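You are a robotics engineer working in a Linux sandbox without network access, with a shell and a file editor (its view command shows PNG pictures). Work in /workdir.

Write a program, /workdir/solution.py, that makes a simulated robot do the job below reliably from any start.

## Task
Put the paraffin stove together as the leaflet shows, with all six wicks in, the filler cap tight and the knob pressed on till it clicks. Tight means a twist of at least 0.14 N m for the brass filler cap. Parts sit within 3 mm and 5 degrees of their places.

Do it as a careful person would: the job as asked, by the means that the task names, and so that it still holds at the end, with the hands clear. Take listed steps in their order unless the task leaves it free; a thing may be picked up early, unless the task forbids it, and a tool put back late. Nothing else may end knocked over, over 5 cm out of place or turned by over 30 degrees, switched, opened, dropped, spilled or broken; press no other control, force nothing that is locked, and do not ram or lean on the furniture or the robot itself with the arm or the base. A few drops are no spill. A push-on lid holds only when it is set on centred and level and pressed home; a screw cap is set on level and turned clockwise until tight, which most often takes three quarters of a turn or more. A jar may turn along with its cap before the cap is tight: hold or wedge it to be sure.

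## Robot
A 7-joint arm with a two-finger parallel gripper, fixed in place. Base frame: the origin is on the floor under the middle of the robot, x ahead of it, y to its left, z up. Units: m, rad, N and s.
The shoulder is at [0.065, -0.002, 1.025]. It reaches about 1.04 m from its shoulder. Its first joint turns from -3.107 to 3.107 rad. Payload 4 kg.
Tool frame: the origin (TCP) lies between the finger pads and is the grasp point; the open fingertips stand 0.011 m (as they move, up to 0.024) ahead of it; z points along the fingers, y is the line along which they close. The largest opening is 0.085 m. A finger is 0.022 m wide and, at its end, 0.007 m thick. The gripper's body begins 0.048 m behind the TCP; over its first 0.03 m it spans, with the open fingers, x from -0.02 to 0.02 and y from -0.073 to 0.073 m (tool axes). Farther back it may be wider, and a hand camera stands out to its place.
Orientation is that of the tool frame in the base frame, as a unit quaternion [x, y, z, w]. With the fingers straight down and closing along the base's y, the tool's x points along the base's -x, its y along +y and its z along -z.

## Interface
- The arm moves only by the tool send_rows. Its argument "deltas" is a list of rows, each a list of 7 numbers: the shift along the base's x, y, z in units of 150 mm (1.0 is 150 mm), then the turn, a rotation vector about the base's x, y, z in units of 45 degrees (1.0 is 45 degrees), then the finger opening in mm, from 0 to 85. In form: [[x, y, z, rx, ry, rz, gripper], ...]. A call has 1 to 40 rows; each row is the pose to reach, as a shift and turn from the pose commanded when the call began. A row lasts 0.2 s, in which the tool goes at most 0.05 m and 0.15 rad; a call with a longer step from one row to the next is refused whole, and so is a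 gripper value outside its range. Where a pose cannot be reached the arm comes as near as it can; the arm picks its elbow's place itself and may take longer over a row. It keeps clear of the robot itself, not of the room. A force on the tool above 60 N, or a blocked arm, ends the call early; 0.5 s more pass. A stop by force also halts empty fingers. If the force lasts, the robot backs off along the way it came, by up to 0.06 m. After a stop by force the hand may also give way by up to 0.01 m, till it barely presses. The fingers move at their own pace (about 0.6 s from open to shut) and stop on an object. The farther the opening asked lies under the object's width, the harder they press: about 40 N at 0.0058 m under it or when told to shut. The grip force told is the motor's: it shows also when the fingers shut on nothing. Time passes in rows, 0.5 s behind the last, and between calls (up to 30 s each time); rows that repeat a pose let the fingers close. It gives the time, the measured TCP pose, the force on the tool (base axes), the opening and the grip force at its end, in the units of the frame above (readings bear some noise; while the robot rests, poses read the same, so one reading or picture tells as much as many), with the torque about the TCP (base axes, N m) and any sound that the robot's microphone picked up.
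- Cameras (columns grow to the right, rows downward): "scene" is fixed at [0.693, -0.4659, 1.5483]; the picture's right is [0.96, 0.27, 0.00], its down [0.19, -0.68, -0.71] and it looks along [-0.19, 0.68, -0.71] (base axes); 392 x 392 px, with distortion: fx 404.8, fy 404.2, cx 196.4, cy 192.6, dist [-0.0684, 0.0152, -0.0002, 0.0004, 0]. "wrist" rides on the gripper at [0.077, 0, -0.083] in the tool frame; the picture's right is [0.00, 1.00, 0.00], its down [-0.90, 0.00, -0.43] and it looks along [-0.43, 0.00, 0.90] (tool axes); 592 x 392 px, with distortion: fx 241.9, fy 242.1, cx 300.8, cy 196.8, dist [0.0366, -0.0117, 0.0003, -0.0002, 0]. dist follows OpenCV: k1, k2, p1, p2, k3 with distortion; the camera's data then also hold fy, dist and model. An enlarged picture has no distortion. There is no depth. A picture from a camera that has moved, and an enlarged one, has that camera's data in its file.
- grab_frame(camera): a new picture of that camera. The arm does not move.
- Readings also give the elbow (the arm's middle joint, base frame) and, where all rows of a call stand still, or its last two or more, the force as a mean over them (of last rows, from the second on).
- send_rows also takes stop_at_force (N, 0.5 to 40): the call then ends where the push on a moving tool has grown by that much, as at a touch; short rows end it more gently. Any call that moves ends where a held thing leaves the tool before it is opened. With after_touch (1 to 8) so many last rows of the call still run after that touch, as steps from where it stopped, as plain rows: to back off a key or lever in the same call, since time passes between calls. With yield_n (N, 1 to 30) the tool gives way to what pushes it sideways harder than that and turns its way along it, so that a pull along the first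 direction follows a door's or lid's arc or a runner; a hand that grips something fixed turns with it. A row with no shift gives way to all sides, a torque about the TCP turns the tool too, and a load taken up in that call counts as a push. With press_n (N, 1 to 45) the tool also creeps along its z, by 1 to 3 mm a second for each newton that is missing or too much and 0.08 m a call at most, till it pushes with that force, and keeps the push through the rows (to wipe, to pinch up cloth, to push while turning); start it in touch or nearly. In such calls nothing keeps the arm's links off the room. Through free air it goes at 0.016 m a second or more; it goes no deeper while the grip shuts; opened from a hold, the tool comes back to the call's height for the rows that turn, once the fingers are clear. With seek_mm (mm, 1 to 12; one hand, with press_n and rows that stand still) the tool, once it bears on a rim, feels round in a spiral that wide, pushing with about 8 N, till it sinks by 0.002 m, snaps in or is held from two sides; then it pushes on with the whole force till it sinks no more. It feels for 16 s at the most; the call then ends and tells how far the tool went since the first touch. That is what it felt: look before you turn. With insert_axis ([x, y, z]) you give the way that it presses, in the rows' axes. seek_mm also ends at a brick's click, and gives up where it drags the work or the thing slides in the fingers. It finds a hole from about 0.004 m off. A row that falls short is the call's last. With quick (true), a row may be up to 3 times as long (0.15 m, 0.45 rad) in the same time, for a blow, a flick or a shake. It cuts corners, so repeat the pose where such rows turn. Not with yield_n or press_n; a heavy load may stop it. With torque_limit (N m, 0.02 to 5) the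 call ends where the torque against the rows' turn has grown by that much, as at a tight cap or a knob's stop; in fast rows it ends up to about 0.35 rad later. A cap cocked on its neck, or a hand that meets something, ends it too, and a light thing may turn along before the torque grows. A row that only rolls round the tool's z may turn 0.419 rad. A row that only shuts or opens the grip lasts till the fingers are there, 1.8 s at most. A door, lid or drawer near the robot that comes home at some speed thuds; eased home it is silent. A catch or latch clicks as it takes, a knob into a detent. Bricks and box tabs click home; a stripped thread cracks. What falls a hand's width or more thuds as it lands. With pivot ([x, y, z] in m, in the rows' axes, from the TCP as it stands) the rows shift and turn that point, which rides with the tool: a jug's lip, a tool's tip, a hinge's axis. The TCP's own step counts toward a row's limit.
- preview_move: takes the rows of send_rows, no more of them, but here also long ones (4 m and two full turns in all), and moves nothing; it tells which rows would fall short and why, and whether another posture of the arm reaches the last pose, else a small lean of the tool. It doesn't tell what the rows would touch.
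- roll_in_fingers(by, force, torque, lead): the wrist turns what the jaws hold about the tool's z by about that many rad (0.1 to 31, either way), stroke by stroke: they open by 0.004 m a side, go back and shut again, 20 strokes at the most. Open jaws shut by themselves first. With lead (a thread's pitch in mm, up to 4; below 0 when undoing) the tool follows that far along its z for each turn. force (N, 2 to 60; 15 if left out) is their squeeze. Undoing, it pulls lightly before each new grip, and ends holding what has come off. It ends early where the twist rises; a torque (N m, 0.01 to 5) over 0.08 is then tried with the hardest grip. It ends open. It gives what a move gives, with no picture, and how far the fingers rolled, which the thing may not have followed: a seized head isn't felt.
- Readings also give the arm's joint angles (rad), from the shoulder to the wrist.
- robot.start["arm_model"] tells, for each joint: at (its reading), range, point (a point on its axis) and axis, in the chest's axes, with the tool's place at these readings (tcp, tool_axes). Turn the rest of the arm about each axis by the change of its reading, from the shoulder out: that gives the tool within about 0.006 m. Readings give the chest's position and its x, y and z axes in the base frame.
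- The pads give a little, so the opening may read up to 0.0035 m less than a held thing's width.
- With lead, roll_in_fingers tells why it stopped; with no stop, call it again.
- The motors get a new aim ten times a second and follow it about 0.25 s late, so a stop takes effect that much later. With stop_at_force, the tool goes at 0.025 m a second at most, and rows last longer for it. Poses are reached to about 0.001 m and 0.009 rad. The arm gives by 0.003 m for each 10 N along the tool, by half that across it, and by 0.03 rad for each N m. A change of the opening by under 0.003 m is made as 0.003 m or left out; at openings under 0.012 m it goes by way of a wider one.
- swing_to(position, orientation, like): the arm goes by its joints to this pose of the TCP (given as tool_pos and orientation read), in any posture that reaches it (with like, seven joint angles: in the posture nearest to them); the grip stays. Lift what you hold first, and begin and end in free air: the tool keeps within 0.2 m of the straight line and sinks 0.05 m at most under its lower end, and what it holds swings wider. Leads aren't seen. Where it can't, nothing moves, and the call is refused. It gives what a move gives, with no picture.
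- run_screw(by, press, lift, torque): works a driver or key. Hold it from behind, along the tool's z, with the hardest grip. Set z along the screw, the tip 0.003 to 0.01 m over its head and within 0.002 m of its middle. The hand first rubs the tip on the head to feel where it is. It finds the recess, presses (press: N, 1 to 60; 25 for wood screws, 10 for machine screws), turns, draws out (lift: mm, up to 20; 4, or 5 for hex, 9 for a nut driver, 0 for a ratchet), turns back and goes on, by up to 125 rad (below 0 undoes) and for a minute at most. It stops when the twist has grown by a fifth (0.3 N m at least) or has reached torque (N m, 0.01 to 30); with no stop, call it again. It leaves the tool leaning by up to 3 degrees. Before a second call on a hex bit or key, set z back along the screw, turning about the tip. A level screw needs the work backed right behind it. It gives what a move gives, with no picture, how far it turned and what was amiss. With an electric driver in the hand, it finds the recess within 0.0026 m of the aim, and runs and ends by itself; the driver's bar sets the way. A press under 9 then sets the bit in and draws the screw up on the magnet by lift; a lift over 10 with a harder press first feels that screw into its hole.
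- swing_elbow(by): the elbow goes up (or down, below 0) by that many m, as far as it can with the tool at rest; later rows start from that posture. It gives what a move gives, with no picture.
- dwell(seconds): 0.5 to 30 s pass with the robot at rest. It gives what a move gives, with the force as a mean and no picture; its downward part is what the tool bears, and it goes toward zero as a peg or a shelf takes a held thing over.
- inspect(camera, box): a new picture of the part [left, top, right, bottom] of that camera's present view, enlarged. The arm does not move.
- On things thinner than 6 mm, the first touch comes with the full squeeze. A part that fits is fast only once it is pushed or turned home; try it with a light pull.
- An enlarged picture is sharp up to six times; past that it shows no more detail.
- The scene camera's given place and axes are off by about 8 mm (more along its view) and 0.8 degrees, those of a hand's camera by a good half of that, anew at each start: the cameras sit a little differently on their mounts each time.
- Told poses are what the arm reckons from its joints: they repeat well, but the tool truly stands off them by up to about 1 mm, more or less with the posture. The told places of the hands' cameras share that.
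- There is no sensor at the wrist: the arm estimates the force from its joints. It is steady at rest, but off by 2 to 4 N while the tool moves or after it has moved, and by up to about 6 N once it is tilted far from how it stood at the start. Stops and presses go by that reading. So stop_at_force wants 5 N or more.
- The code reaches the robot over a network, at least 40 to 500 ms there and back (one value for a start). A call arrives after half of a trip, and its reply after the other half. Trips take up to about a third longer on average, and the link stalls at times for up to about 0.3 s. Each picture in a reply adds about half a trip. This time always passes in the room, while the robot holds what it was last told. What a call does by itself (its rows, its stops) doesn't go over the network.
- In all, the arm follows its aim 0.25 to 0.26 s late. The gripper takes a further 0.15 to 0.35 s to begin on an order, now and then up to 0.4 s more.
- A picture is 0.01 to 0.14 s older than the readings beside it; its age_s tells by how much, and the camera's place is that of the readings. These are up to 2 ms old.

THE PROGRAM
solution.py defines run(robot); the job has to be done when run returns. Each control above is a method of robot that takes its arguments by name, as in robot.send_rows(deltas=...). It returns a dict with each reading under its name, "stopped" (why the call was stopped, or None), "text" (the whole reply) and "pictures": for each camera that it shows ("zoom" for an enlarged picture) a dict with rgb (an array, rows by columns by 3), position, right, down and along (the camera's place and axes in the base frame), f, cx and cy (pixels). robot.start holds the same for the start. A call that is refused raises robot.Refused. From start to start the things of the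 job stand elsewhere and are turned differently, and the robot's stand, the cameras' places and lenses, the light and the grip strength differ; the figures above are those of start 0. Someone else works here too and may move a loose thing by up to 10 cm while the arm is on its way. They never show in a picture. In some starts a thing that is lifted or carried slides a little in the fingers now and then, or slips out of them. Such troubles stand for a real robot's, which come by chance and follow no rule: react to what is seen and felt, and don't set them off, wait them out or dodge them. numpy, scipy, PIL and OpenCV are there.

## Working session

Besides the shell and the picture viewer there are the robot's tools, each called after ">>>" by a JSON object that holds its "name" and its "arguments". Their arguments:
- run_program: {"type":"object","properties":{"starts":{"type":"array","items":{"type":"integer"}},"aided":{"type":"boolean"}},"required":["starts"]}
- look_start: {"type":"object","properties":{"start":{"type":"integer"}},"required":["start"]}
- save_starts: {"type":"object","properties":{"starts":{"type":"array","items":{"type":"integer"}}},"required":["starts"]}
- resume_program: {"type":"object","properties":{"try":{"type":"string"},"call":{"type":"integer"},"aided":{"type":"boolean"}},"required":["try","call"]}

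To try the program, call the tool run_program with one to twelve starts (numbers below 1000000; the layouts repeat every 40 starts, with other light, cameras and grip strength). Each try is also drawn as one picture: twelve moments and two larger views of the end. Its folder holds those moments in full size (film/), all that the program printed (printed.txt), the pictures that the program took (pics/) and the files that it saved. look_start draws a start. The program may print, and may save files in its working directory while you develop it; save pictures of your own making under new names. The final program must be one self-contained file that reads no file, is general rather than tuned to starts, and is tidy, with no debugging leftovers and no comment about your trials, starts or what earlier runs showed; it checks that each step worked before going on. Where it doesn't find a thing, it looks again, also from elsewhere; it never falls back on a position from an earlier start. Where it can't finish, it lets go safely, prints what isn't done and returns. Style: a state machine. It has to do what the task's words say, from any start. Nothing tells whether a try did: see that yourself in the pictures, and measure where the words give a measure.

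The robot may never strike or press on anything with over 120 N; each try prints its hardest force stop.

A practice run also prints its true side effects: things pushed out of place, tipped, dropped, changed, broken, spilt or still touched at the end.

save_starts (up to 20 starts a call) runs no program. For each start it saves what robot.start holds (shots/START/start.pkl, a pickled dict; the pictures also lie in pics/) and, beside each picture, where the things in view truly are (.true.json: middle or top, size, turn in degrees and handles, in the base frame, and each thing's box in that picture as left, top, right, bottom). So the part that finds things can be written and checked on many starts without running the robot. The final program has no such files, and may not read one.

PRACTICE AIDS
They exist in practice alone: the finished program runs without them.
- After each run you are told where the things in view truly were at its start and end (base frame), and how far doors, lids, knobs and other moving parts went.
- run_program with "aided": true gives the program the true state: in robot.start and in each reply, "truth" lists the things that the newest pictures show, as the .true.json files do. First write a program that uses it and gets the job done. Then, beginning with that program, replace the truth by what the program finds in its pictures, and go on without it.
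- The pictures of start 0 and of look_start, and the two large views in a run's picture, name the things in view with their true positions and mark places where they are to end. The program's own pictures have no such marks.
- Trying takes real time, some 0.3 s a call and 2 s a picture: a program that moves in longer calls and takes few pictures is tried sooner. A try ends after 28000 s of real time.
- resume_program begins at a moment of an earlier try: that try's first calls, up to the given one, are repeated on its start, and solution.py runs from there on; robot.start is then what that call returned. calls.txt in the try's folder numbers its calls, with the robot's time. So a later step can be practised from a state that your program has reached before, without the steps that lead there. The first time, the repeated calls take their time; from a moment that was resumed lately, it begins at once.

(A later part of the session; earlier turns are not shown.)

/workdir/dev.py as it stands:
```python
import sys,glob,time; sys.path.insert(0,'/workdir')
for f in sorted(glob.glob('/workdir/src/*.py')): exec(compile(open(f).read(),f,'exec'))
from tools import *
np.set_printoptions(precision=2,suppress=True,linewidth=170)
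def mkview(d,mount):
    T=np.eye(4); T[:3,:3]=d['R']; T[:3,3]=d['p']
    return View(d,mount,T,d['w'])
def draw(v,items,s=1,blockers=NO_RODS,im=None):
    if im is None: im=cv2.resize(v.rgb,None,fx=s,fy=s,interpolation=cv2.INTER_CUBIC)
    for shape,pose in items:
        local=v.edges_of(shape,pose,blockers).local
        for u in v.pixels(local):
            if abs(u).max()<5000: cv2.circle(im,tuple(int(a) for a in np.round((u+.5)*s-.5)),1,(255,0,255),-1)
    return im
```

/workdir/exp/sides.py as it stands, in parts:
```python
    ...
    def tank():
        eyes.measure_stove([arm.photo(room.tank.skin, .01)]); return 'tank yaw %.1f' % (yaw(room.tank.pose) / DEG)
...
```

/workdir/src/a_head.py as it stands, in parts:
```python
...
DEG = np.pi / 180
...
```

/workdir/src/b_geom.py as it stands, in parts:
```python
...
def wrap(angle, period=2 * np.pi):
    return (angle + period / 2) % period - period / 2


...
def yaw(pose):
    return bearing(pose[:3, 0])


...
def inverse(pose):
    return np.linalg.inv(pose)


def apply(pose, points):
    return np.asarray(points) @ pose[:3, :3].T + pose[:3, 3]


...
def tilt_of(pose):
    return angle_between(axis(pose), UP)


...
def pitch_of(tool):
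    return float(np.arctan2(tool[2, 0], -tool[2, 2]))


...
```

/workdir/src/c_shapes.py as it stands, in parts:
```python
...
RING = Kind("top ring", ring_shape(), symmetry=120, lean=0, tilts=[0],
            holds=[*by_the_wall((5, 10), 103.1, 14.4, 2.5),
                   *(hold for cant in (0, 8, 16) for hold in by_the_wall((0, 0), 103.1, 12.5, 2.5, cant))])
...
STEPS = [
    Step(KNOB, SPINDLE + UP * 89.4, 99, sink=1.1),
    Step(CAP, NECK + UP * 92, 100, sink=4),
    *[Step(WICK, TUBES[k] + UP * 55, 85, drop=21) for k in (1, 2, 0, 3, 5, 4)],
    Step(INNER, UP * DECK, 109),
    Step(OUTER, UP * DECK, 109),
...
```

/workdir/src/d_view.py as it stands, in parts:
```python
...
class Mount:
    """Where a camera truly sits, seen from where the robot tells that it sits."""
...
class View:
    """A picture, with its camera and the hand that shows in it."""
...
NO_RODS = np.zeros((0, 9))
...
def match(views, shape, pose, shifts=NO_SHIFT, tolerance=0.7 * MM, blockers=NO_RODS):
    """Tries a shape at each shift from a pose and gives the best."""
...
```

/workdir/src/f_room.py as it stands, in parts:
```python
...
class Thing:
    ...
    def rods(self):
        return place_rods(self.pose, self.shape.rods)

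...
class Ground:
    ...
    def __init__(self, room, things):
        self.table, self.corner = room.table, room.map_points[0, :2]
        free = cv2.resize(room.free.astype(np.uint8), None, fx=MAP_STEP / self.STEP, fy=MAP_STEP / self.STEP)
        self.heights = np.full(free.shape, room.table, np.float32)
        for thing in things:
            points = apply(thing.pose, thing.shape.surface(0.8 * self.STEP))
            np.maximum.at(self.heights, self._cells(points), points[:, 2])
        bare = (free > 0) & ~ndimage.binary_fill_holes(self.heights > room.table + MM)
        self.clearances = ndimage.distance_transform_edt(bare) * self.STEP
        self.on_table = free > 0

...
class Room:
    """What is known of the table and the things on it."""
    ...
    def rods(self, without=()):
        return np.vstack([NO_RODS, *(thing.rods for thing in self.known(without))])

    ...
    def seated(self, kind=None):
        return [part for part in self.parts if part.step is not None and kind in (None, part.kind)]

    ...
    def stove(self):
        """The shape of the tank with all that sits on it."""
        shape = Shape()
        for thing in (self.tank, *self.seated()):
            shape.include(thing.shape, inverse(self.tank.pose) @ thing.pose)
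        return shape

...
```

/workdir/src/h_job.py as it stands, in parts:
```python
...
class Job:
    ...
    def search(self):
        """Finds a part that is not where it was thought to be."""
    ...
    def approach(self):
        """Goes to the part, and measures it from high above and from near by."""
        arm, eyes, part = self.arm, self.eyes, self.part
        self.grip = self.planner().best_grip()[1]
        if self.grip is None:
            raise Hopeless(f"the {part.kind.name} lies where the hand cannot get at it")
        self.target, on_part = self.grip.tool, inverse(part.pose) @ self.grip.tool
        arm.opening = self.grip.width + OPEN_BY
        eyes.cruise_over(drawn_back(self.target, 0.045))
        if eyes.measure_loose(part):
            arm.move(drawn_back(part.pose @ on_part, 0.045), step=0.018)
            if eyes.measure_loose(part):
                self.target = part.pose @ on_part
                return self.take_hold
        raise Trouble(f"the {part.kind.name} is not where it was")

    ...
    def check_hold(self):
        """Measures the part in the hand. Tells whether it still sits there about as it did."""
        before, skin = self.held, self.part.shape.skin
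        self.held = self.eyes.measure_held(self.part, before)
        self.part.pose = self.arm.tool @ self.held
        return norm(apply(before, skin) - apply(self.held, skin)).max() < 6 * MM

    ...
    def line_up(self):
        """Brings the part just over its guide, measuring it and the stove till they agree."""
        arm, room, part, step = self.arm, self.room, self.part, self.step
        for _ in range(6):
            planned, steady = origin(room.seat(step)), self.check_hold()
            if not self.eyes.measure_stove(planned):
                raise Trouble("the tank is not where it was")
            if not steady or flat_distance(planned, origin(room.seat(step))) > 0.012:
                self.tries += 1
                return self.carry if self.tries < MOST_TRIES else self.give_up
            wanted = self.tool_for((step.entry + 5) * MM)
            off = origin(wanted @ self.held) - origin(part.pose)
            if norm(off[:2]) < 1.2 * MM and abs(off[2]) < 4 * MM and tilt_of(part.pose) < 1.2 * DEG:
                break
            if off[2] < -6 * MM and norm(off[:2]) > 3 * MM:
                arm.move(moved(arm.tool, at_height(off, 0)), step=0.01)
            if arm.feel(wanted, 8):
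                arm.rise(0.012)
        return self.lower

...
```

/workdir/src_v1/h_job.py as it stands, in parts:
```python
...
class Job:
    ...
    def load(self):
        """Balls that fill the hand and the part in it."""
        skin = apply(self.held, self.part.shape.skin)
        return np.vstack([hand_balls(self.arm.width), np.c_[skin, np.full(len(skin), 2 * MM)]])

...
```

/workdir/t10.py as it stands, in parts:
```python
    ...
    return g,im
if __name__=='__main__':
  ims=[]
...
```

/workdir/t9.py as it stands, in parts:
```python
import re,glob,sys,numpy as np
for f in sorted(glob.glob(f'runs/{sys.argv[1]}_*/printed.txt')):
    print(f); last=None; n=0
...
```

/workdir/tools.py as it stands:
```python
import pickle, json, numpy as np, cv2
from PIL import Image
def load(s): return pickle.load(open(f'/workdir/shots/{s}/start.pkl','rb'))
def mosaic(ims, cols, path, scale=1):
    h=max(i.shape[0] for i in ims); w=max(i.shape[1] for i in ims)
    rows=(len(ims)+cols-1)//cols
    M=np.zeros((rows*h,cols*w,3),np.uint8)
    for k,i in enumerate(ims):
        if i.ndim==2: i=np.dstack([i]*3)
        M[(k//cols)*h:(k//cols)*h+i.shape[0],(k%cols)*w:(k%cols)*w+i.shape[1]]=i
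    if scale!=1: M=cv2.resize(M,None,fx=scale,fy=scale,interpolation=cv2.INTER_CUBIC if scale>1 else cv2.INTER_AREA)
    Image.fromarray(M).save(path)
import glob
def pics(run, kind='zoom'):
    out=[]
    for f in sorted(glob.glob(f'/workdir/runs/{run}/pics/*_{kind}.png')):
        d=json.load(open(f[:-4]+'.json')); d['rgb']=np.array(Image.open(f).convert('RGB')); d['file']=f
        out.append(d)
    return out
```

View /workdir/runs/020_start2/film.png

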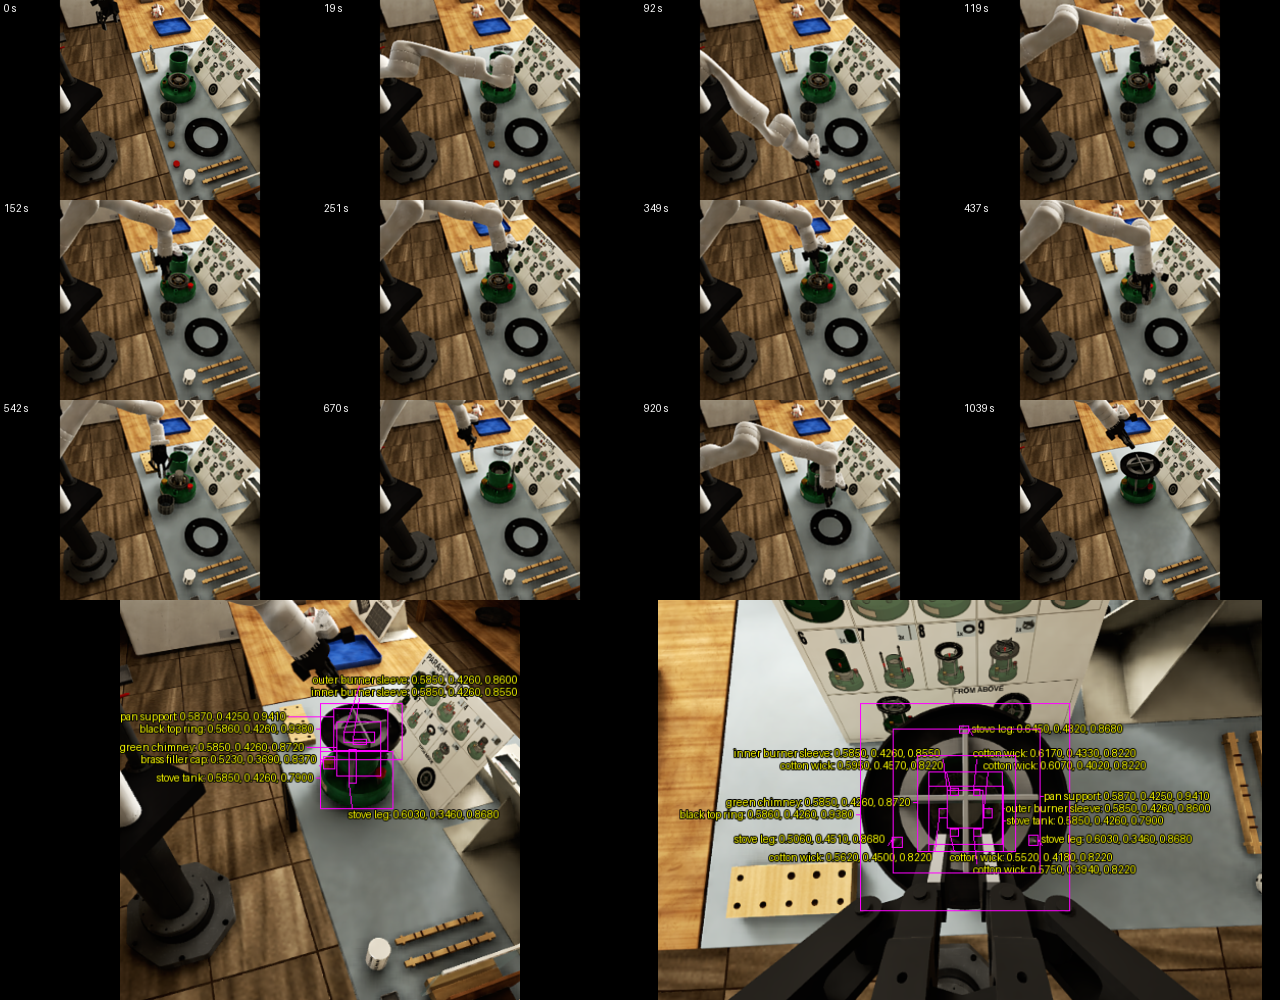

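```bash
cd /workdir && cat > an.py <<'EOF'
"""an.py run [from-regex]: prints the anomalies of runs"""
import sys,glob,re
for d in sorted(glob.glob(f'/workdir/runs/{sys.argv[1]}*')):
    L=[l.rstrip() for l in open(d+'/printed.txt') if l.strip()]
    print('=====',d[14:])
    if len(sys.argv)>2:
        k=[i for i,l in enumerate(L) if re.search(sys.argv[2],l)]
        n=int(sys.argv[3]) if len(sys.argv)>3 else 999
        if k: print('\n'.join(l[:210] for l in L[k[0]:k[0]+n]))
        continue
    state=''
    for l in L:
        if l.startswith('>>'):
            state=l[3:]
            if re.match('search|set_down|give_up|finish|unwind',state): print(l)
        elif not l.startswith(' ') or 'LOCATE' in l or 'DROPPED' in l or 'ASIDE' in l: print('  ',l.strip()[:170],'' if l.startswith(' ') else '['+state+']')
        elif '!!' in l and not re.search('knob|cap',state): print('  ',re.sub(r'; the commanded pose is now the measured one|\| None| q \[.*?\]| \[\]','',l.strip())[:190],'['+state.split(' t=')[0]+']')
EOF
python an.py 020
```

```text
===== 020_start0
   !! stopped in row 9: TOUCH  | F [ 1.  -1.   2.7] w 3.6 tcp [553.8 392.7 902.8] [lower outer sleeve]
   approach: the top ring is not where it was [approach top ring t=626 cpu=118 call=366]
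>> search top ring t=639 cpu=118 call=371
   locate v [171, 172, 173] LOCATE top ring score 0.79 size 579 (761.9 194.9 -0.2) tilt 0.0 dir 0 yaw 75.5 | T-e [ 0.2  0.4 -0.4] tilt 0 yaw -44.0 
   !! stopped in row 6: TOUCH  | F [ 0.3 -0.8  1.4] w 2.4 tcp [571.1 256.9 972.5] [lower top ring]
   !! stopped in row 5: TOUCH  | F [ 0.3 -1.2 -0.5] w 2.4 tcp [570.6 257.1 972.5] [lower top ring]
   !! stopped in row 6: TOUCH  | F [ 0.   0.1 -1.4] w 2.4 tcp [570.8 257.9 971.9] [lower top ring]
   setting cost 6.47 ASIDE rel -88 pitch 3 roll -0 (725.8 156.2 0.0) tilt 0.0 dir 111 yaw -0.0 
>> set_down top ring t=717 cpu=142 call=414
   !! stopped in row 5: TOUCH  | F [0.5 0.9 0.3] w 2.1 tcp [613.3 261.7 971.4] [lower top ring]
   !! stopped in row 6: TOUCH  | F [ 1.3 -0.6 -0.4] w 2.1 tcp [613.4 262.8 964.4] [lower top ring]
   !! stopped in row 5: TOUCH  | F [0.3 0.9 0. ] w 2.1 tcp [612.1 261.5 971.2] [lower top ring]
   setting cost 9.26 ASIDE rel -53 pitch -0 roll -0 (725.8 156.2 0.0) tilt 0.0 dir 131 yaw 0.0 
>> set_down top ring t=784 cpu=151 call=456
>> give_up top ring t=815 cpu=153 call=469
   setting cost 35.79 ASIDE rel -54 pitch 1 roll 0 (725.8 156.2 0.0) tilt 0.0 dir -153 yaw -0.0 
>> set_down top ring t=818 cpu=153 call=472
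   Not done: top ring, pan support [set_down top ring t=818 cpu=153 call=472]
===== 020_start1
   !! stopped in row 9: TOUCH  | F [-0.2  1.4  0.4] w 45.3 tcp [496.1 434.8 885.1] [lower inner sleeve]
   !! stopped in row 9: TOUCH  | F [-1.1  1.2  0. ] w 3.7 tcp [461.5 457.6 901.8] [lower outer sleeve]
   !! stopped in row 6: TOUCH  | F [-0.2  1.5 -1.1] w 2.8 tcp [407.7 484.9 970.3] [lower top ring]
   !! stopped in row 6: TOUCH  | F [ 0.4  1.1 -1.1] w 2.8 tcp [404.8 478.5 970.1] [lower top ring]
   !! stopped in row 6: TOUCH  | F [-0.5  1.1  0.3] w 2.8 tcp [397.8 461.  970.2] [lower top ring]
   setting cost 5.69 ASIDE rel 82 pitch -2 roll -0 (650.3 228.0 0.0) tilt 0.0 dir -62 yaw 120.0 
>> set_down top ring t=638 cpu=134 call=402
   !! stopped in row 6: TOUCH  | F [-1.7  0.7 -0.1] w 3.9 tcp [508.5 334.5 971.3] [lower top ring]
   !! stopped in row 7: TOUCH  | F [-0.1 -0.3  0. ] w 3.9 tcp [530.2 339.  971.1] [lower top ring]
   !! stopped in row 6: TOUCH  | F [-1.4 -0.1 -0.4] w 3.9 tcp [532.3 339.4 971.1] [lower top ring]
   setting cost 8.35 ASIDE rel 18 pitch -1 roll 1 (650.3 228.0 0.0) tilt 0.0 dir 100 yaw 120.0 
>> set_down top ring t=702 cpu=144 call=444
   !! stopped in row 4: TOUCH  | F [ 0.1  0.9 -2. ] w 3.9 tcp [530.5 338.5 971.1] [lower top ring]
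   lower: the top ring does not go onto its seat [lower top ring t=740 cpu=149 call=467]
>> give_up top ring t=744 cpu=149 call=469
   setting cost 35.37 ASIDE rel 18 pitch 1 roll -2 (650.3 228.0 0.0) tilt 0.0 dir -73 yaw 120.0 
>> set_down top ring t=751 cpu=150 call=472
   Not done: top ring, pan support [set_down top ring t=751 cpu=150 call=472]
===== 020_start2
   !! stopped in row 12: the held thing left the tool  | F [-0.4 -1.1 -0.3] w 0.0 tcp [596.8 265.5 930.6] [carry outer sleeve]
   carry: the part has left the fingers [carry outer sleeve t=463 cpu=94 call=257]
>> search outer sleeve t=472 cpu=95 call=261
   locate v [114, 115, 116] LOCATE outer sleeve score 0.60 size 457 (609.5 229.8 0.2) tilt 0.0 dir 0 yaw 0.0 | T-e [-1.   1.2  0.2] tilt 0 yaw -26.0 
   !! stopped in row 12: the held thing left the tool  | F [-1.1 -0.5 -1.1] w 0.0 tcp [585.8 266.6 931.3] [carry outer sleeve]
   carry: the part has left the fingers [carry outer sleeve t=516 cpu=111 call=277]
>> search outer sleeve t=525 cpu=112 call=281
   locate v [120, 121, 122] LOCATE outer sleeve score 0.62 size 456 (585.2 269.4 0.1) tilt 0.0 dir 0 yaw 0.0 | T-e [-0.7  1.6  0.2] tilt 0 yaw -25.0 
   !! stopped in row 6: TOUCH  | F [-1.1 -0.5  2.1] w 2.7 tcp [494.7 472.2 971.3] [lower top ring]
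   !! stopped in row 6: TOUCH  | F [-0.4  0.5  1.4] w 2.7 tcp [495.4 472.7 971.5] [lower top ring]
   !! stopped in row 5: TOUCH  | F [0.2 0.2 0.4] w 2.4 tcp [494.9 472.1 971.8] [lower top ring]
   setting cost 7.19 ASIDE rel 88 pitch 8 roll -2 (755.0 216.8 0.0) tilt 0.0 dir -23 yaw 120.0 
>> set_down top ring t=792 cpu=166 call=440
   !! stopped in row 8: the held thing left the tool  | F [-0.5 -0.1  0.5] w 0.0 tcp [697.1 299.8 841.2] [carry top ring]
   carry: the part has left the fingers [carry top ring t=821 cpu=167 call=451]
>> search top ring t=830 cpu=168 call=455
   locate v [198, 199, 200] LOCATE top ring score 0.82 size 663 (756.6 219.0 -0.1) tilt 0.0 dir 0 yaw 6.0 | T-e [-0.2  2.   0.2] tilt 0 yaw 6.0 
   !! stopped in row 12: the held thing left the tool  | F [-0.1 -0.7  0.7] w 0.0 tcp [718.5 315.2 885.8] [carry top ring]
   carry: the part has left the fingers [carry top ring t=872 cpu=184 call=470]
>> search top ring t=882 cpu=185 call=474
   locate v [204, 205, 206] LOCATE top ring score 0.81 size 658 (753.0 221.8 -0.2) tilt 0.0 dir 0 yaw 3.3 | T-e [-0.6  1.3  0.2] tilt 0 yaw 3.0 
   !! stopped in row 4: TOUCH  | F [-0.1 -0.5  0.3] w 20.0 tcp [413.7 783.7 795.5] [take_hold pan support]
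   take_hold: the hand met something [take_hold pan support t=953 cpu=205 call=508]
>> search pan support t=962 cpu=205 call=513
   locate v [220, 221, 222] LOCATE pan support score 0.83 size 537 (452.7 806.5 -0.1) tilt 0.0 dir 0 yaw 21.4 | T-e [-1.7  0.5 -0.1] tilt 0 yaw -159.0 
>> finish  t=1036 cpu=238 call=546
   The stove is complete. [finish  t=1036 cpu=238 call=546]
===== 020_start3
   !! stopped in row 5: TOUCH  | F [ 0.3 -1.9 -0.8] w 1.9 tcp [412.7 258.5 972.3] [lower top ring]
   !! stopped in row 4: TOUCH  | F [-0.7  1.  -1.6] w 1.9 tcp [412.8 258.5 972.5] [lower top ring]
   !! stopped in row 4: TOUCH  | F [-0.9 -0.9 -0.8] w 1.9 tcp [412.2 258.6 972.7] [lower top ring]
   setting cost 4.81 ASIDE rel -60 pitch -0 roll 0 (552.4 177.5 0.0) tilt 0.0 dir 10 yaw -0.0 
>> set_down top ring t=643 cpu=140 call=394
   !! stopped in row 5: TOUCH  | F [ 0.2 -0.2  0.2] w 5.9 tcp [350.5 334.1 970. ] [lower pan support]
   !! stopped in row 5: TOUCH  | F [ 1.1 -0.8  0.4] w 5.9 tcp [351.5 334.  969.9] [lower pan support]
   !! stopped in row 6: TOUCH  | F [-0.3 -0.7 -0.1] w 5.9 tcp [351.4 336.1 969.6] [lower pan support]
   setting cost 5.17 ASIDE rel 69 pitch 26 roll -0 (532.0 197.5 0.0) tilt 0.0 dir -91 yaw -0.0 
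>> set_down pan support t=792 cpu=208 call=474
   line_up: the tank is not where it was [line_up pan support t=831 cpu=210 call=488]
   line_up: the tank is not where it was [line_up pan support t=851 cpu=222 call=496]
   line_up: the tank is not where it was [line_up pan support t=889 cpu=245 call=510]
   setting cost 7.72 ASIDE rel -18 pitch 11 roll 0 (572.0 147.5 0.0) tilt 0.0 dir 179 yaw 0.0 
>> set_down pan support t=908 cpu=256 call=518
   !! stopped in row 6: TOUCH  | F [ 1.6 -2.2 -2.6] w 5.9 tcp [547.9 148.3 780. ] [set_down pan support]
   !! stopped in row 6: TOUCH  | F [-2.  -0.1 -1.8] w 5.9 tcp [355.9 337.4 972. ] [lower pan support]
   line_up: the tank is not where it was [line_up pan support t=965 cpu=279 call=544]
   line_up: the tank is not where it was [line_up pan support t=986 cpu=291 call=552]
   setting cost 10.64 ASIDE rel -27 pitch 7 roll -0 (552.0 227.5 0.0) tilt 0.0 dir -3 yaw -0.0 
>> set_down pan support t=1016 cpu=310 call=565
   !! stopped in row 21: TOUCH  | F [ 0.4 -0.3 -0.9] w 5.9 tcp [527.2 228.9 776.9] [set_down pan support]
   line_up: the tank is not where it was [line_up pan support t=1054 cpu=313 call=579]
>> give_up pan support t=1054 cpu=323 call=583
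   setting cost 34.61 ASIDE rel -23 pitch 5 roll 1 (492.0 167.5 0.0) tilt 0.0 dir -175 yaw 0.0 
>> set_down pan support t=1070 cpu=324 call=586
   !! stopped in row 21: TOUCH  | F [-2.1 -1.8 -2.6] w 5.9 tcp [466.7 167.6 777.8] [set_down pan support]
   Not done: pan support [set_down pan support t=1070 cpu=324 call=586]
```

```bash
cd /workdir && cat > show.py <<'EOF'
"""show.py run [view numbers, suffix - for no overlay]: overlays the logged room"""
from dev import *
class Run:
    def __init__(s,run):
        s.dir=f'/workdir/runs/{run}' if '_' in run else glob.glob(f'/workdir/runs/{run}*')[0]
        s.files=sorted(glob.glob(s.dir+'/pics/*_zoom.png')); s.d=pickle.load(open(s.dir+'/log.pkl','rb')); s.log=s.d['log']; s.photos=s.d['photos']
        s.mount=Mount(); s.mount.offset=[e for e in s.log if 'snap' in e][-1]['snap']['mount']
    def view(s,n):
        f=s.files[n]; d=json.load(open(f[:-4]+'.json')); d['rgb']=np.array(Image.open(f).convert('RGB'))
        v=View(d,s.mount,s.photos[n]['tool'],s.photos[n]['width']); v.n=n; return v
    def entry(s,n): return [e for e in s.log if n in e.get('views',())][-1]
    def room(s,snap):
        r=Room(); r.table=snap['table']; r.clutter=s.d['clutter']; r.free=s.d['free']; r.map_points=s.d['map_points']; T=[r.tank,r.rack,*r.parts]
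        for t,(p,b,st) in zip(T,snap['things']): t.pose=None if p is None else p.copy(); t.base=None if b is None else T[b]; t.step=None if st is None else STEPS[st]
        return r,(None if snap['part'] is None else T[snap['part']])
    def truth(s,n,name):
        T=s.photos[n]['truth'] or []; T=T.get('things',[]) if isinstance(T,dict) else T
        return [t for t in T if name in t['name']]
    def result(s,n):
        e=s.entry(n); room,part=s.room(e['after']); w=e['what']
        if w=='measure_stove': return room.stove(),room.tank.pose,room.rods(without=[room.tank,*room.seated()])
        if w=='measure_held': return part.shape,e['snap']['tool']@e['result'],NO_RODS
        if w=='measure_loose': return part.shape,part.pose,room.rods(without=[part])
        return part.shape,e['result'][2],room.rods(without=[part])
if __name__=='__main__':
    R=Run(sys.argv[1]); ims=[]
    for a in sys.argv[2:]:
        n=int(a.rstrip('-')); v=R.view(n)
        if a.endswith('-'): ims.append(v.rgb.copy())
        else: sh,p,b=R.result(n); ims.append(draw(v,[(sh,p)],blockers=b))
        cv2.putText(ims[-1],a,(5,20),0,.6,(255,255,0),2)
    mosaic(ims,2 if len(ims)<=4 else 3,'/workdir/tmp/show.png',1 if len(ims)<=4 else .8)
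EOF
python show.py 020_start2 185 185- 186 187 ; python an.py 020_start0 'approach top ring' 50
```

```text
===== 020_start0
>> approach top ring t=626 cpu=118 call=366
      grip cost 0.49 (5, 1, np.float64(3.4033920413889422), 0) rel -65 pitch 5 roll 0 crowd 0.0 (826.9 169.6 0.0) tilt 0.0 dir 0 yaw 110.0
      measure_loose v [169] score 0.02 (826.6 169.4 -0.0) tilt 0.0 dir 0 yaw 109.6 | T-e [-64.7  25.9  -0.5] tilt 0 yaw -44.0
approach: the top ring is not where it was
>> recover top ring t=632 cpu=118 call=368
>> search top ring t=639 cpu=118 call=371
      measure_stove v [170] scores 0.40 (579.9 360.6 0.0) tilt 0.0 dir 0 yaw -54.1 | T-e [ 0.3 -0.9 -0.2] tilt 0 yaw -54.0
      locate v [171, 172, 173] LOCATE top ring score 0.79 size 579 (761.9 194.9 -0.2) tilt 0.0 dir 0 yaw 75.5 | T-e [ 0.2  0.4 -0.4] tilt 0 yaw -44.0
>> approach top ring t=654 cpu=133 call=379
      grip cost 0.35 (5, 1, np.float64(4.974188368183839), 0) rel -7 pitch 5 roll 0 crowd 0.0 (761.9 194.9 -0.2) tilt 0.0 dir 0 yaw 75.5
      measure_loose v [174] score 0.71 (762.4 195.0 -0.1) tilt 0.0 dir 0 yaw 75.7 | T-e [-0.3  0.4 -0.4] tilt 0 yaw -44.0
      measure_loose v [175] score 0.71 (762.3 195.0 -0.1) tilt 0.0 dir 0 yaw 75.8 | T-e [-0.2  0.3 -0.5] tilt 0 yaw -44.0
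>> take_hold top ring t=673 cpu=134 call=383
>> carry top ring t=678 cpu=134 call=386
      setting cost 0.21 seat rel -37 pitch 5 roll 0 (579.9 360.6 190.0) tilt 0.0 dir 11 yaw 65.9
      measure_held v [176] steady 0.27/12 slid 0.46/31 change [-7.4  0.1 -8.5] 2.8deg w 2.7 | T-e [-0.3 -0.5  2.7] tilt 3 yaw -41.0
>> carry top ring t=685 cpu=135 call=389
      setting cost 0.20 seat rel -36 pitch 2 roll 0 (579.9 360.6 190.0) tilt 0.0 dir -24 yaw 65.9
      measure_held v [177] steady 0.44/30 slid 0.39/25 change [-0.1  0.2 -0.3] 0.4deg w 2.7 | T-e [-0.2 -1.5  2.4] tilt 4 yaw -41.0
>> line_up top ring t=692 cpu=136 call=392
      measure_held v [178] steady 0.42/28 slid 0.45/31 change [ 0.1 -0.1 -0.4] 0.3deg w 2.7 | T-e [-0.4 -1.   2.8] tilt 4 yaw -50.0
      measure_stove v [179, 180] scores 0.49 (580.1 360.0 0.0) tilt 0.0 dir 0 yaw -54.3 | T-e [ 0.1 -0.2 -0.2] tilt 0 yaw -54.0
      measure_held v [181] steady 0.35/22 slid 0.37/24 change [ 0.  -0.1 -0.1] 0.4deg w 2.7 | T-e [-0.8 -0.6  2.9] tilt 4 yaw -50.0
      measure_stove v [182, 183] scores 0.45 (580.4 360.1 0.0) tilt 0.0 dir 0 yaw -54.2 | T-e [-0.2 -0.4 -0.2] tilt 0 yaw -54.0
>> lower top ring t=696 cpu=138 call=399
   !! stopped in row 6: TOUCH | None | F [ 0.3 -0.8  1.4] w 2.4 tcp [571.1 256.9 972.5] q [ 0.5  0.6  0.1  1.2 -0.   1.3 -0.6] []
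>> line_up top ring t=701 cpu=138 call=401
      measure_held v [184] steady 0.42/28 slid 0.42/28 change [-0.9  0.2  0.4] 0.9deg w 2.7 | T-e [ 0.2 -0.8  3.6] tilt 2 yaw -50.0
      measure_stove v [185, 186] scores 0.45 (580.2 360.0 0.0) tilt 0.0 dir 0 yaw -54.2 | T-e [-0.  -0.3 -0.2] tilt 0 yaw -54.0
>> lower top ring t=701 cpu=140 call=404
   !! stopped in row 5: TOUCH | None | F [ 0.3 -1.2 -0.5] w 2.4 tcp [570.6 257.1 972.5] q [ 0.5  0.6  0.1  1.2 -0.   1.3 -0.6] []
>> line_up top ring t=706 cpu=140 call=406
      measure_held v [187] steady 0.39/26 slid 0.48/32 change [0.3 0.1 0.3] 0.2deg w 2.7 | T-e [ 0.1 -0.4  3.5] tilt 2 yaw -50.0
      measure_stove v [188, 189] scores 0.44 (580.1 360.1 0.0) tilt 0.0 dir 0 yaw -54.3 | T-e [ 0.1 -0.4 -0.2] tilt 0 yaw -54.0
>> lower top ring t=706 cpu=141 call=409
   !! stopped in row 6: TOUCH | None | F [ 0.   0.1 -1.4] w 2.4 tcp [570.8 257.9 971.9] q [ 0.5  0.6  0.1  1.2 -0.   1.3 -0.6] []
>> carry top ring t=711 cpu=141 call=411
      setting cost 6.47 ASIDE rel -88 pitch 3 roll -0 (725.8 156.2 0.0) tilt 0.0 dir 111 yaw -0.0
      measure_held v [190] steady 0.38/25 slid 0.39/25 change [-0.1 -0.1 -0.3] 0.3deg w 2.4 | T-e [ 0.2 -0.4  3.3] tilt 2 yaw -51.0
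>> set_down top ring t=717 cpu=142 call=414
>> approach top ring t=734 cpu=142 call=418
      grip cost 0.30 (0, 3, np.float64(5.497787143782138), 0) rel -53 pitch -0 roll 0 crowd 0.0 (725.7 156.2 -0.3) tilt 0.3 dir -38 yaw -0.0
      measure_loose v [191] score 0.67 (724.0 154.9 -0.3) tilt 0.3 dir -34 yaw 4.3 | T-e [ 0.4  0.1 -0.2] tilt 0 yaw -116.0
      measure_loose v [192] score 0.69 (724.0 155.1 -0.3) tilt 0.3 dir -35 yaw 3.7 | T-e [ 0.3 -0.1 -0.2] tilt 0 yaw -116.0
>> take_hold top ring t=737 cpu=142 call=422
>> carry top ring t=742 cpu=142 call=425
      setting cost 0.02 seat rel -5 pitch -0 roll -0 (580.1 360.1 190.0) tilt 0.0 dir -89 yaw 65.7
      measure_held v [193] steady 0.18/4 slid 0.59/28 change [ 4.1 -3.6 -3.9] 0.2deg w 2.7 | T-e [0.5 0.1 2.1] tilt 1 yaw -119.0
>> carry top ring t=748 cpu=143 call=427
      setting cost 0.02 seat rel -5 pitch 0 roll -0 (580.1 360.1 190.0) tilt 0.0 dir -97 yaw 65.7
```

View /workdir/tmp/show.png

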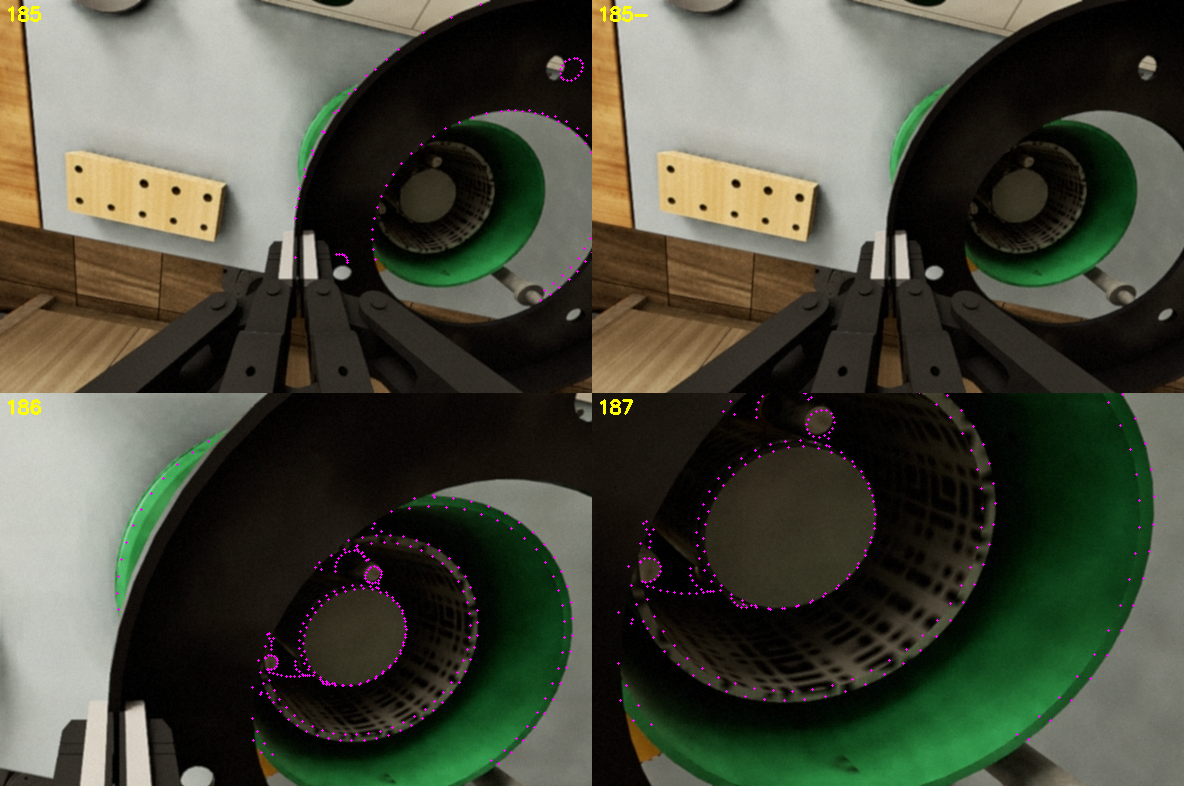

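```bash
cd /workdir && cat > t12.py <<'EOF'
from show import *
for run in ('020_start0','020_start1','020_start2','020_start3'):
    R=Run(run); print(run)
    prev=None
    for e in R.log:
        if e['what']=='measure_held':
            room,part=R.room(e['snap'])
            if part.kind is not RING: continue
            n=e['views'][0]; t=R.truth(n,'ring')
            if not t: continue
            t=t[0]; tool=e['snap']['tool']; prior=e['args'][0]; res=e['result']
            tk=R.truth(n,'stove tank'); off=(np.array(tk[0]['centre'])-room.tank.middle)*[1,1,0] if tk else 0
            c=apply(inverse(tool),np.array(t['centre'])-off)
            print(n,'true c(tool)',c*1e3,'prior',apply(prior,RING.shape.middle)*1e3,'fit',apply(res,RING.shape.middle)*1e3,'yaw true-prior %.1f true-fit %.1f'%(wrap(t['yaw']-yaw(tool@prior)/DEG,120),wrap(t['yaw']-yaw(tool@res)/DEG,120)),'tilt',t['tilt'],'fit %.1f'%(tilt_of(tool@res)/DEG),'pitch %.0f'%(pitch_of(tool)/DEG),'w %.1f'%(e['snap']['width']*1e3))
print(t)
EOF
python t12.py
```

```text
020_start0
176 true c(tool) [  -8.47 -103.37   26.23] prior [   0.37 -102.86   21.27] fit [  -8.11 -103.07   29.01] yaw true-prior 4.3 true-fit 4.3 tilt 3 fit 2.9 pitch 5 w 2.7
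177 true c(tool) [  -8.67 -102.6    26.85] prior [  -8.11 -103.07   29.01] fit [  -8.3  -103.26   29.29] yaw true-prior 4.4 true-fit 4.3 tilt 4 fit 3.1 pitch 5 w 2.7
178 true c(tool) [  -8.77 -103.02   26.87] prior [  -8.3  -103.26   29.29] fit [  -8.2  -103.21   29.7 ] yaw true-prior 3.8 true-fit 3.8 tilt 4 fit 0.3 pitch 2 w 2.7
181 true c(tool) [  -8.75 -102.6    26.9 ] prior [  -8.2  -103.21   29.7 ] fit [  -8.09 -103.13   29.84] yaw true-prior 4.4 true-fit 4.3 tilt 4 fit 0.5 pitch 2 w 2.7
184 true c(tool) [  -8.28 -102.89   25.76] prior [  -8.09 -103.13   29.84] fit [  -8.89 -103.16   29.37] yaw true-prior 4.3 true-fit 4.0 tilt 2 fit 0.5 pitch 3 w 2.7
187 true c(tool) [  -8.23 -103.15   25.66] prior [  -8.89 -103.16   29.37] fit [  -8.61 -103.25   29.1 ] yaw true-prior 4.0 true-fit 4.1 tilt 2 fit 0.4 pitch 3 w 2.7
190 true c(tool) [  -8.29 -103.29   26.08] prior [  -8.61 -103.25   29.1 ] fit [  -8.67 -103.21   29.37] yaw true-prior 3.6 true-fit 3.6 tilt 2 fit 0.0 pitch 4 w 2.4
193 true c(tool) [   5.75 -103.36   22.41] prior [   0.21 -102.75   20.61] fit [   5.73 -102.7    24.5 ] yaw true-prior -2.5 true-fit -2.4 tilt 1 fit 0.4 pitch -0 w 2.7
194 true c(tool) [   5.26 -102.73   22.72] prior [   5.73 -102.7    24.5 ] fit [   5.57 -102.58   24.6 ] yaw true-prior -2.4 true-fit -2.4 tilt 1 fit 0.6 pitch -0 w 2.7
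195 true c(tool) [   6.71 -102.54   23.27] prior [   5.57 -102.58   24.6 ] fit [   6.61 -102.69   24.55] yaw true-prior -4.3 true-fit -3.9 tilt 1 fit 0.2 pitch 0 w 2.1
198 true c(tool) [   7.   -103.17   23.  ] prior [   6.61 -102.69   24.55] fit [   6.39 -102.78   24.83] yaw true-prior -4.2 true-fit -4.3 tilt 1 fit 0.2 pitch 0 w 2.1
201 true c(tool) [   7.21 -102.65   22.99] prior [   6.39 -102.78   24.83] fit [   6.56 -102.91   23.92] yaw true-prior -3.5 true-fit -3.4 tilt 1 fit 0.5 pitch 0 w 2.1
204 true c(tool) [   7.23 -103.19   22.62] prior [   6.56 -102.91   23.92] fit [   6.2  -102.98   24.1 ] yaw true-prior -4.3 true-fit -4.5 tilt 1 fit 0.8 pitch 1 w 2.1
207 true c(tool) [   6.75 -102.81   23.49] prior [   6.2  -102.98   24.1 ] fit [   6.06 -102.96   24.56] yaw true-prior -4.5 true-fit -4.6 tilt 1 fit 0.4 pitch 0 w 2.1
210 true c(tool) [   7.41 -102.78   23.55] prior [   6.06 -102.96   24.56] fit [   6.26 -103.09   24.06] yaw true-prior -4.6 true-fit -4.5 tilt 1 fit 0.6 pitch 0 w 2.1
213 true c(tool) [   5.78 -103.15   23.48] prior [  -0.5  -102.91   20.61] fit [   5.67 -102.88   25.7 ] yaw true-prior -3.0 true-fit -3.0 tilt 1 fit 0.6 pitch 0 w 2.7
214 true c(tool) [   5.88 -102.8    23.28] prior [   5.67 -102.88   25.7 ] fit [   5.57 -102.77   25.95] yaw true-prior -3.0 true-fit -3.0 tilt 1 fit 0.4 pitch 0 w 2.7
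020_start1
168 true c(tool) [  7.65 103.37  22.47] prior [ -0.29 103.19  19.83] fit [  6.04 102.95  24.57] yaw true-prior 3.7 true-fit 3.5 tilt 1 fit 0.9 pitch 0 w 2.8
169 true c(tool) [  7.26 102.67  22.36] prior [  6.04 102.95  24.57] fit [  5.69 102.91  24.54] yaw true-prior 3.5 true-fit 3.6 tilt 1 fit 1.1 pitch 0 w 2.8
170 true c(tool) [  6.73 102.03  23.32] prior [  5.69 102.91  24.54] fit [  5.51 102.64  24.88] yaw true-prior 4.0 true-fit 4.0 tilt 2 fit 0.5 pitch -1 w 2.8
173 true c(tool) [  6.61 101.97  22.02] prior [  5.51 102.64  24.88] fit [  5.59 102.61  24.73] yaw true-prior 3.9 true-fit 3.9 tilt 2 fit 0.0 pitch -1 w 2.8
176 true c(tool) [  6.67 101.18  22.24] prior [  5.59 102.61  24.73] fit [  5.64 102.68  24.37] yaw true-prior 3.9 true-fit 3.8 tilt 1 fit 0.7 pitch -0 w 2.8
179 true c(tool) [  5.97 102.16  21.75] prior [  5.64 102.68  24.37] fit [  5.55 102.84  24.39] yaw true-prior 3.4 true-fit 3.4 tilt 2 fit 0.3 pitch -1 w 2.8
182 true c(tool) [  6.61 102.73  22.5 ] prior [  5.55 102.84  24.39] fit [  5.77 102.83  24.23] yaw true-prior 3.5 true-fit 3.5 tilt 1 fit 0.6 pitch -1 w 2.8
185 true c(tool) [  6.18 101.93  22.27] prior [  5.77 102.83  24.23] fit [  5.76 102.87  24.03] yaw true-prior 3.9 true-fit 3.8 tilt 2 fit 0.4 pitch -1 w 2.8
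188 true c(tool) [  -0.22 -102.62   23.25] prior [   0.12 -102.85   20.32] fit [  -0.01 -102.88   25.7 ] yaw true-prior 0.7 true-fit 1.2 tilt 2 fit 0.8 pitch 0 w 3.9
189 true c(tool) [  -1.22 -102.5    22.82] prior [  -0.01 -102.88   25.7 ] fit [   0.   -103.12   25.1 ] yaw true-prior 1.2 true-fit 1.1 tilt 2 fit 1.2 pitch -0 w 3.9
190 true c(tool) [  -1.27 -102.02   23.23] prior [   0.   -103.12   25.1 ] fit [   0.35 -102.9    25.7 ] yaw true-prior 1.1 true-fit 1.3 tilt 1 fit 0.7 pitch -1 w 3.9
193 true c(tool) [   0.23 -102.36   23.01] prior [   0.35 -102.9    25.7 ] fit [   0.01 -102.88   25.61] yaw true-prior 0.6 true-fit 0.5 tilt 2 fit 0.1 pitch -1 w 3.9
196 true c(tool) [   0.04 -102.49   22.21] prior [   0.01 -102.88   25.61] fit [   0.01 -102.95   24.73] yaw true-prior 0.5 true-fit 0.7 tilt 1 fit 0.6 pitch -1 w 3.9
199 true c(tool) [   0.11 -102.39   22.96] prior [   0.01 -102.95   24.73] fit [   0.12 -102.94   25.16] yaw true-prior 0.8 true-fit 0.7 tilt 2 fit 0.3 pitch -1 w 3.9
202 true c(tool) [   0.16 -102.22   22.47] prior [   0.12 -102.94   25.16] fit [  -0.14 -102.97   25.04] yaw true-prior 0.8 true-fit 0.7 tilt 1 fit 0.4 pitch -1 w 3.9
205 true c(tool) [   0.61 -102.7    23.35] prior [  -0.14 -102.97   25.04] fit [  -0.26 -103.01   25.31] yaw true-prior 0.8 true-fit 0.8 tilt 1 fit 0.8 pitch -1 w 3.9
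208 true c(tool) [   1.25 -102.05   23.3 ] prior [   0.23 -102.74   21.01] fit [   0.57 -102.41   23.86] yaw true-prior 0.4 true-fit 0.5 tilt 2 fit 1.9 pitch 0 w 3.9
209 true c(tool) [   0.5  -101.57   23.6 ] prior [   0.57 -102.41   23.86] fit [   0.36 -102.38   24.18] yaw true-prior 0.5 true-fit 0.3 tilt 2 fit 2.3 pitch 0 w 3.9
210 true c(tool) [   0.96 -102.31   23.94] prior [   0.36 -102.38   24.18] fit [   0.04 -102.39   24.15] yaw true-prior 0.4 true-fit 0.4 tilt 1 fit 0.4 pitch 1 w 3.9
213 true c(tool) [   0.85 -102.84   23.57] prior [   0.04 -102.39   24.15] fit [   0.44 -102.43   24.19] yaw true-prior 0.8 true-fit 1.1 tilt 1 fit 0.8 pitch 1 w 3.9
216 true c(tool) [   0.89 -101.81   23.3 ] prior [   0.44 -102.43   24.19] fit [   0.27 -102.47   23.58] yaw true-prior 1.1 true-fit 1.1 tilt 1 fit 0.5 pitch 1 w 3.9
020_start2
177 true c(tool) [  7.24 102.19  22.14] prior [ -0.56 103.4   21.05] fit [  7.01 103.21  25.8 ] yaw true-prior 4.3 true-fit 4.3 tilt 0 fit 1.9 pitch 10 w 2.7
178 true c(tool) [  7.2  102.86  21.32] prior [  7.01 103.21  25.8 ] fit [  6.78 103.54  24.84] yaw true-prior 4.2 true-fit 4.3 tilt 0 fit 2.1 pitch 10 w 2.7
179 true c(tool) [  6.23 102.73  21.99] prior [  6.78 103.54  24.84] fit [  6.47 103.66  24.89] yaw true-prior 4.3 true-fit 4.5 tilt 2 fit 0.5 pitch 8 w 2.7
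182 true c(tool) [  6.58 102.99  21.43] prior [  6.47 103.66  24.89] fit [  6.47 103.53  25.02] yaw true-prior 4.5 true-fit 4.5 tilt 2 fit 0.4 pitch 8 w 2.7
185 true c(tool) [  7.03 103.58  20.95] prior [  6.47 103.53  25.02] fit [  6.94 103.74  24.39] yaw true-prior 4.5 true-fit 4.4 tilt 1 fit 1.1 pitch 8 w 2.7
188 true c(tool) [  6.96 103.42  21.89] prior [  6.94 103.74  24.39] fit [  6.82 103.8   24.79] yaw true-prior 3.8 true-fit 3.9 tilt 2 fit 0.1 pitch 8 w 2.7
191 true c(tool) [  7.62 102.9   20.81] prior [  6.82 103.8   24.79] fit [  7.25 103.69  24.44] yaw true-prior 4.4 true-fit 4.2 tilt 1 fit 0.7 pitch 8 w 2.7
194 true c(tool) [  6.63 103.79  21.47] prior [  7.25 103.69  24.44] fit [  6.92 103.58  25.04] yaw true-prior 4.2 true-fit 4.5 tilt 1 fit 0.7 pitch 8 w 2.7
209 true c(tool) [  0.37 103.76  22.77] prior [ -0.83 102.96  21.78] fit [  0.95 102.84  21.42] yaw true-prior 1.3 true-fit 0.6 tilt 1 fit 0.1 pitch 5 w 4.0
210 true c(tool) [  0.43 102.49  22.78] prior [  0.95 102.84  21.42] fit [  0.12 102.85  22.95] yaw true-prior 0.6 true-fit 0.7 tilt 1 fit 0.5 pitch 5 w 4.0
213 true c(tool) [  0.77 102.99  22.9 ] prior [  0.12 102.85  22.95] fit [  0.03 102.95  23.09] yaw true-prior 1.1 true-fit 1.2 tilt 1 fit 0.3 pitch 4 w 4.0
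020_start3
165 true c(tool) [   7.74 -101.83   23.7 ] prior [  -0.91 -102.84   20.89] fit [   7.82 -102.6    24.76] yaw true-prior -5.2 true-fit -4.7 tilt 1 fit 1.0 pitch 0 w 2.2
166 true c(tool) [   7.71 -102.09   24.64] prior [   7.82 -102.6    24.76] fit [   8.13 -102.29   24.71] yaw true-prior -4.7 true-fit -4.6 tilt 1 fit 0.3 pitch -0 w 2.2
167 true c(tool) [   8.08 -101.75   24.25] prior [   8.13 -102.29   24.71] fit [   7.98 -102.3    24.45] yaw true-prior -3.8 true-fit -3.9 tilt 1 fit 0.8 pitch 1 w 2.2
170 true c(tool) [   8.48 -102.17   24.07] prior [   7.98 -102.3    24.45] fit [   8.23 -102.26   24.4 ] yaw true-prior -4.0 true-fit -4.0 tilt 1 fit 0.4 pitch 0 w 2.2
173 true c(tool) [   8.17 -102.52   23.34] prior [   8.23 -102.26   24.4 ] fit [   8.   -102.31   24.01] yaw true-prior -3.8 true-fit -4.0 tilt 1 fit 0.4 pitch 0 w 1.9
176 true c(tool) [   8.1  -102.7    23.79] prior [   8.   -102.31   24.01] fit [   8.36 -102.23   23.81] yaw true-prior -4.1 true-fit -4.0 tilt 1 fit 0.1 pitch -0 w 1.9
179 true c(tool) [   8.24 -102.31   23.96] prior [   8.36 -102.23   23.81] fit [   8.43 -102.25   24.07] yaw true-prior -4.0 true-fit -4.0 tilt 1 fit 0.3 pitch -0 w 1.9
182 true c(tool) [  -6.61 -102.73   24.  ] prior [  -1.   -102.97   21.05] fit [  -6.22 -103.03   24.57] yaw true-prior 2.9 true-fit 2.8 tilt 1 fit 0.4 pitch 0 w 3.0
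183 true c(tool) [  -6.33 -102.83   24.1 ] prior [  -6.22 -103.03   24.57] fit [  -6.06 -103.21   24.43] yaw true-prior 2.8 true-fit 3.0 tilt 1 fit 0.3 pitch 0 w 3.0
184 true c(tool) [  -5.56 -100.57   34.68] prior [  -6.06 -103.21   24.43] fit [  -3.57 -103.17   35.86] yaw true-prior 4.3 true-fit 4.3 tilt 5 fit 8.0 pitch -0 w 1.9
187 true c(tool) [  -5.11 -100.95   34.88] prior [  -3.57 -103.17   35.86] fit [  -3.67 -103.12   35.87] yaw true-prior 4.4 true-fit 4.2 tilt 5 fit 8.1 pitch -0 w 2.2
188 true c(tool) [  -5.8  -101.45   34.27] prior [  -3.67 -103.12   35.87] fit [  -3.78 -103.05   35.97] yaw true-prior 5.6 true-fit 5.5 tilt 8 fit 0.2 pitch -8 w 2.2
191 true c(tool) [  -5.35 -101.36   34.48] prior [  -3.78 -103.05   35.97] fit [  -3.78 -103.     36.03] yaw true-prior 5.0 true-fit 4.9 tilt 8 fit 0.2 pitch -8 w 2.2
{'name': 'black top ring', 'centre': [0.374, 0.351, 0.958], 'size': [0.21, 0.207, 0.017], 'yaw': -44.0, 'tilt': 8, 'foot_top_z': [0.93, 0.986]}
```

```bash
cd /workdir && python an.py 020_start3 'measure_held v .182' 24; python show.py 020_start3 183 184 188 192
```

```text
===== 020_start3
      measure_held v [182] steady 0.18/6 slid 0.55/38 change [-4.9  1.8 -3.5] 0.3deg w 3.0 | T-e [-1.2 -0.5  0.6] tilt 1 yaw -122.0
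>> carry top ring t=674 cpu=142 call=407
      setting cost 0.10 seat rel 18 pitch -0 roll -0 (373.9 354.1 190.0) tilt 0.0 dir 102 yaw 71.0
      measure_held v [183] steady 0.54/37 slid 0.50/33 change [0.2 0.1 0.1] 0.2deg w 3.0 | T-e [-1.1 -0.6  0.3] tilt 1 yaw -122.0
>> line_up top ring t=680 cpu=143 call=410
      measure_held v [184] steady 0.20/8 slid 0.41/27 change [  2.    3.  -11.3] 8.0deg w 1.9 | T-e [ 0.3 -3.4  1.2] tilt 5 yaw -45.0
      measure_stove v [185, 186] scores 0.40 (374.1 354.4 0.0) tilt 0.0 dir 0 yaw -48.8 | T-e [-0.9 -0.7 -1. ] tilt 0 yaw -49.0
>> carry top ring t=680 cpu=144 call=413
      setting cost 0.82 seat rel 19 pitch -8 roll -0 (374.1 354.4 190.0) tilt 0.0 dir -126 yaw 71.2
      measure_held v [187] steady 0.37/24 slid 0.41/28 change [-0.  -0.1 -0. ] 0.2deg w 2.2 | T-e [ 0.1 -3.1  1. ] tilt 5 yaw -45.0
>> line_up top ring t=685 cpu=145 call=416
      measure_held v [188] steady 0.39/26 slid 0.40/26 change [-0.  -0.2 -0.1] 0.1deg w 2.2 | T-e [-0.6 -3.   2. ] tilt 8 yaw -43.0
      measure_stove v [189, 190] scores 0.52 (374.5 354.4 0.0) tilt 0.0 dir 0 yaw -49.3 | T-e [-1.3 -0.7 -1. ] tilt 0 yaw -49.0
      measure_held v [191] steady 0.44/30 slid 0.44/31 change [ 0.  -0.  -0.1] 0.1deg w 2.2 | T-e [-0.7 -2.7  1.7] tilt 8 yaw -44.0
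      measure_stove v [192, 193] scores 0.51 (374.5 354.4 0.0) tilt 0.0 dir 0 yaw -49.1 | T-e [-1.2 -0.7 -1. ] tilt 0 yaw -49.0
>> lower top ring t=688 cpu=147 call=423
>> let_go top ring t=692 cpu=147 call=424
      measure_seated v [194] score 0.28 off [1.2 0.7 0. ] tilt 0.4 yaw -0.5 | T-e [-0.6 -0.8  7.7] tilt 5 yaw -45.0
>> choose_part pan support t=695 cpu=148 call=427
>> approach pan support t=695 cpu=148 call=427
      grip cost 0.41 (25, 0, np.float64(1.5707963267948966), 0) rel 27 pitch 25 roll 0 crowd 0.0 (189.2 683.0 0.0) tilt 0.0 dir 0 yaw 15.6
      measure_loose v [195] score 0.80 (189.3 683.1 -0.0) tilt 0.0 dir 0 yaw 15.6 | T-e [-0.3 -1.1 -1.5] tilt 0 yaw -164.0
      measure_loose v [196] score 0.80 (189.4 682.8 -0.1) tilt 0.0 dir 0 yaw 16.2 | T-e [-0.4 -0.8 -1.4] tilt 0 yaw -164.0
>> take_hold pan support t=701 cpu=148 call=431
```

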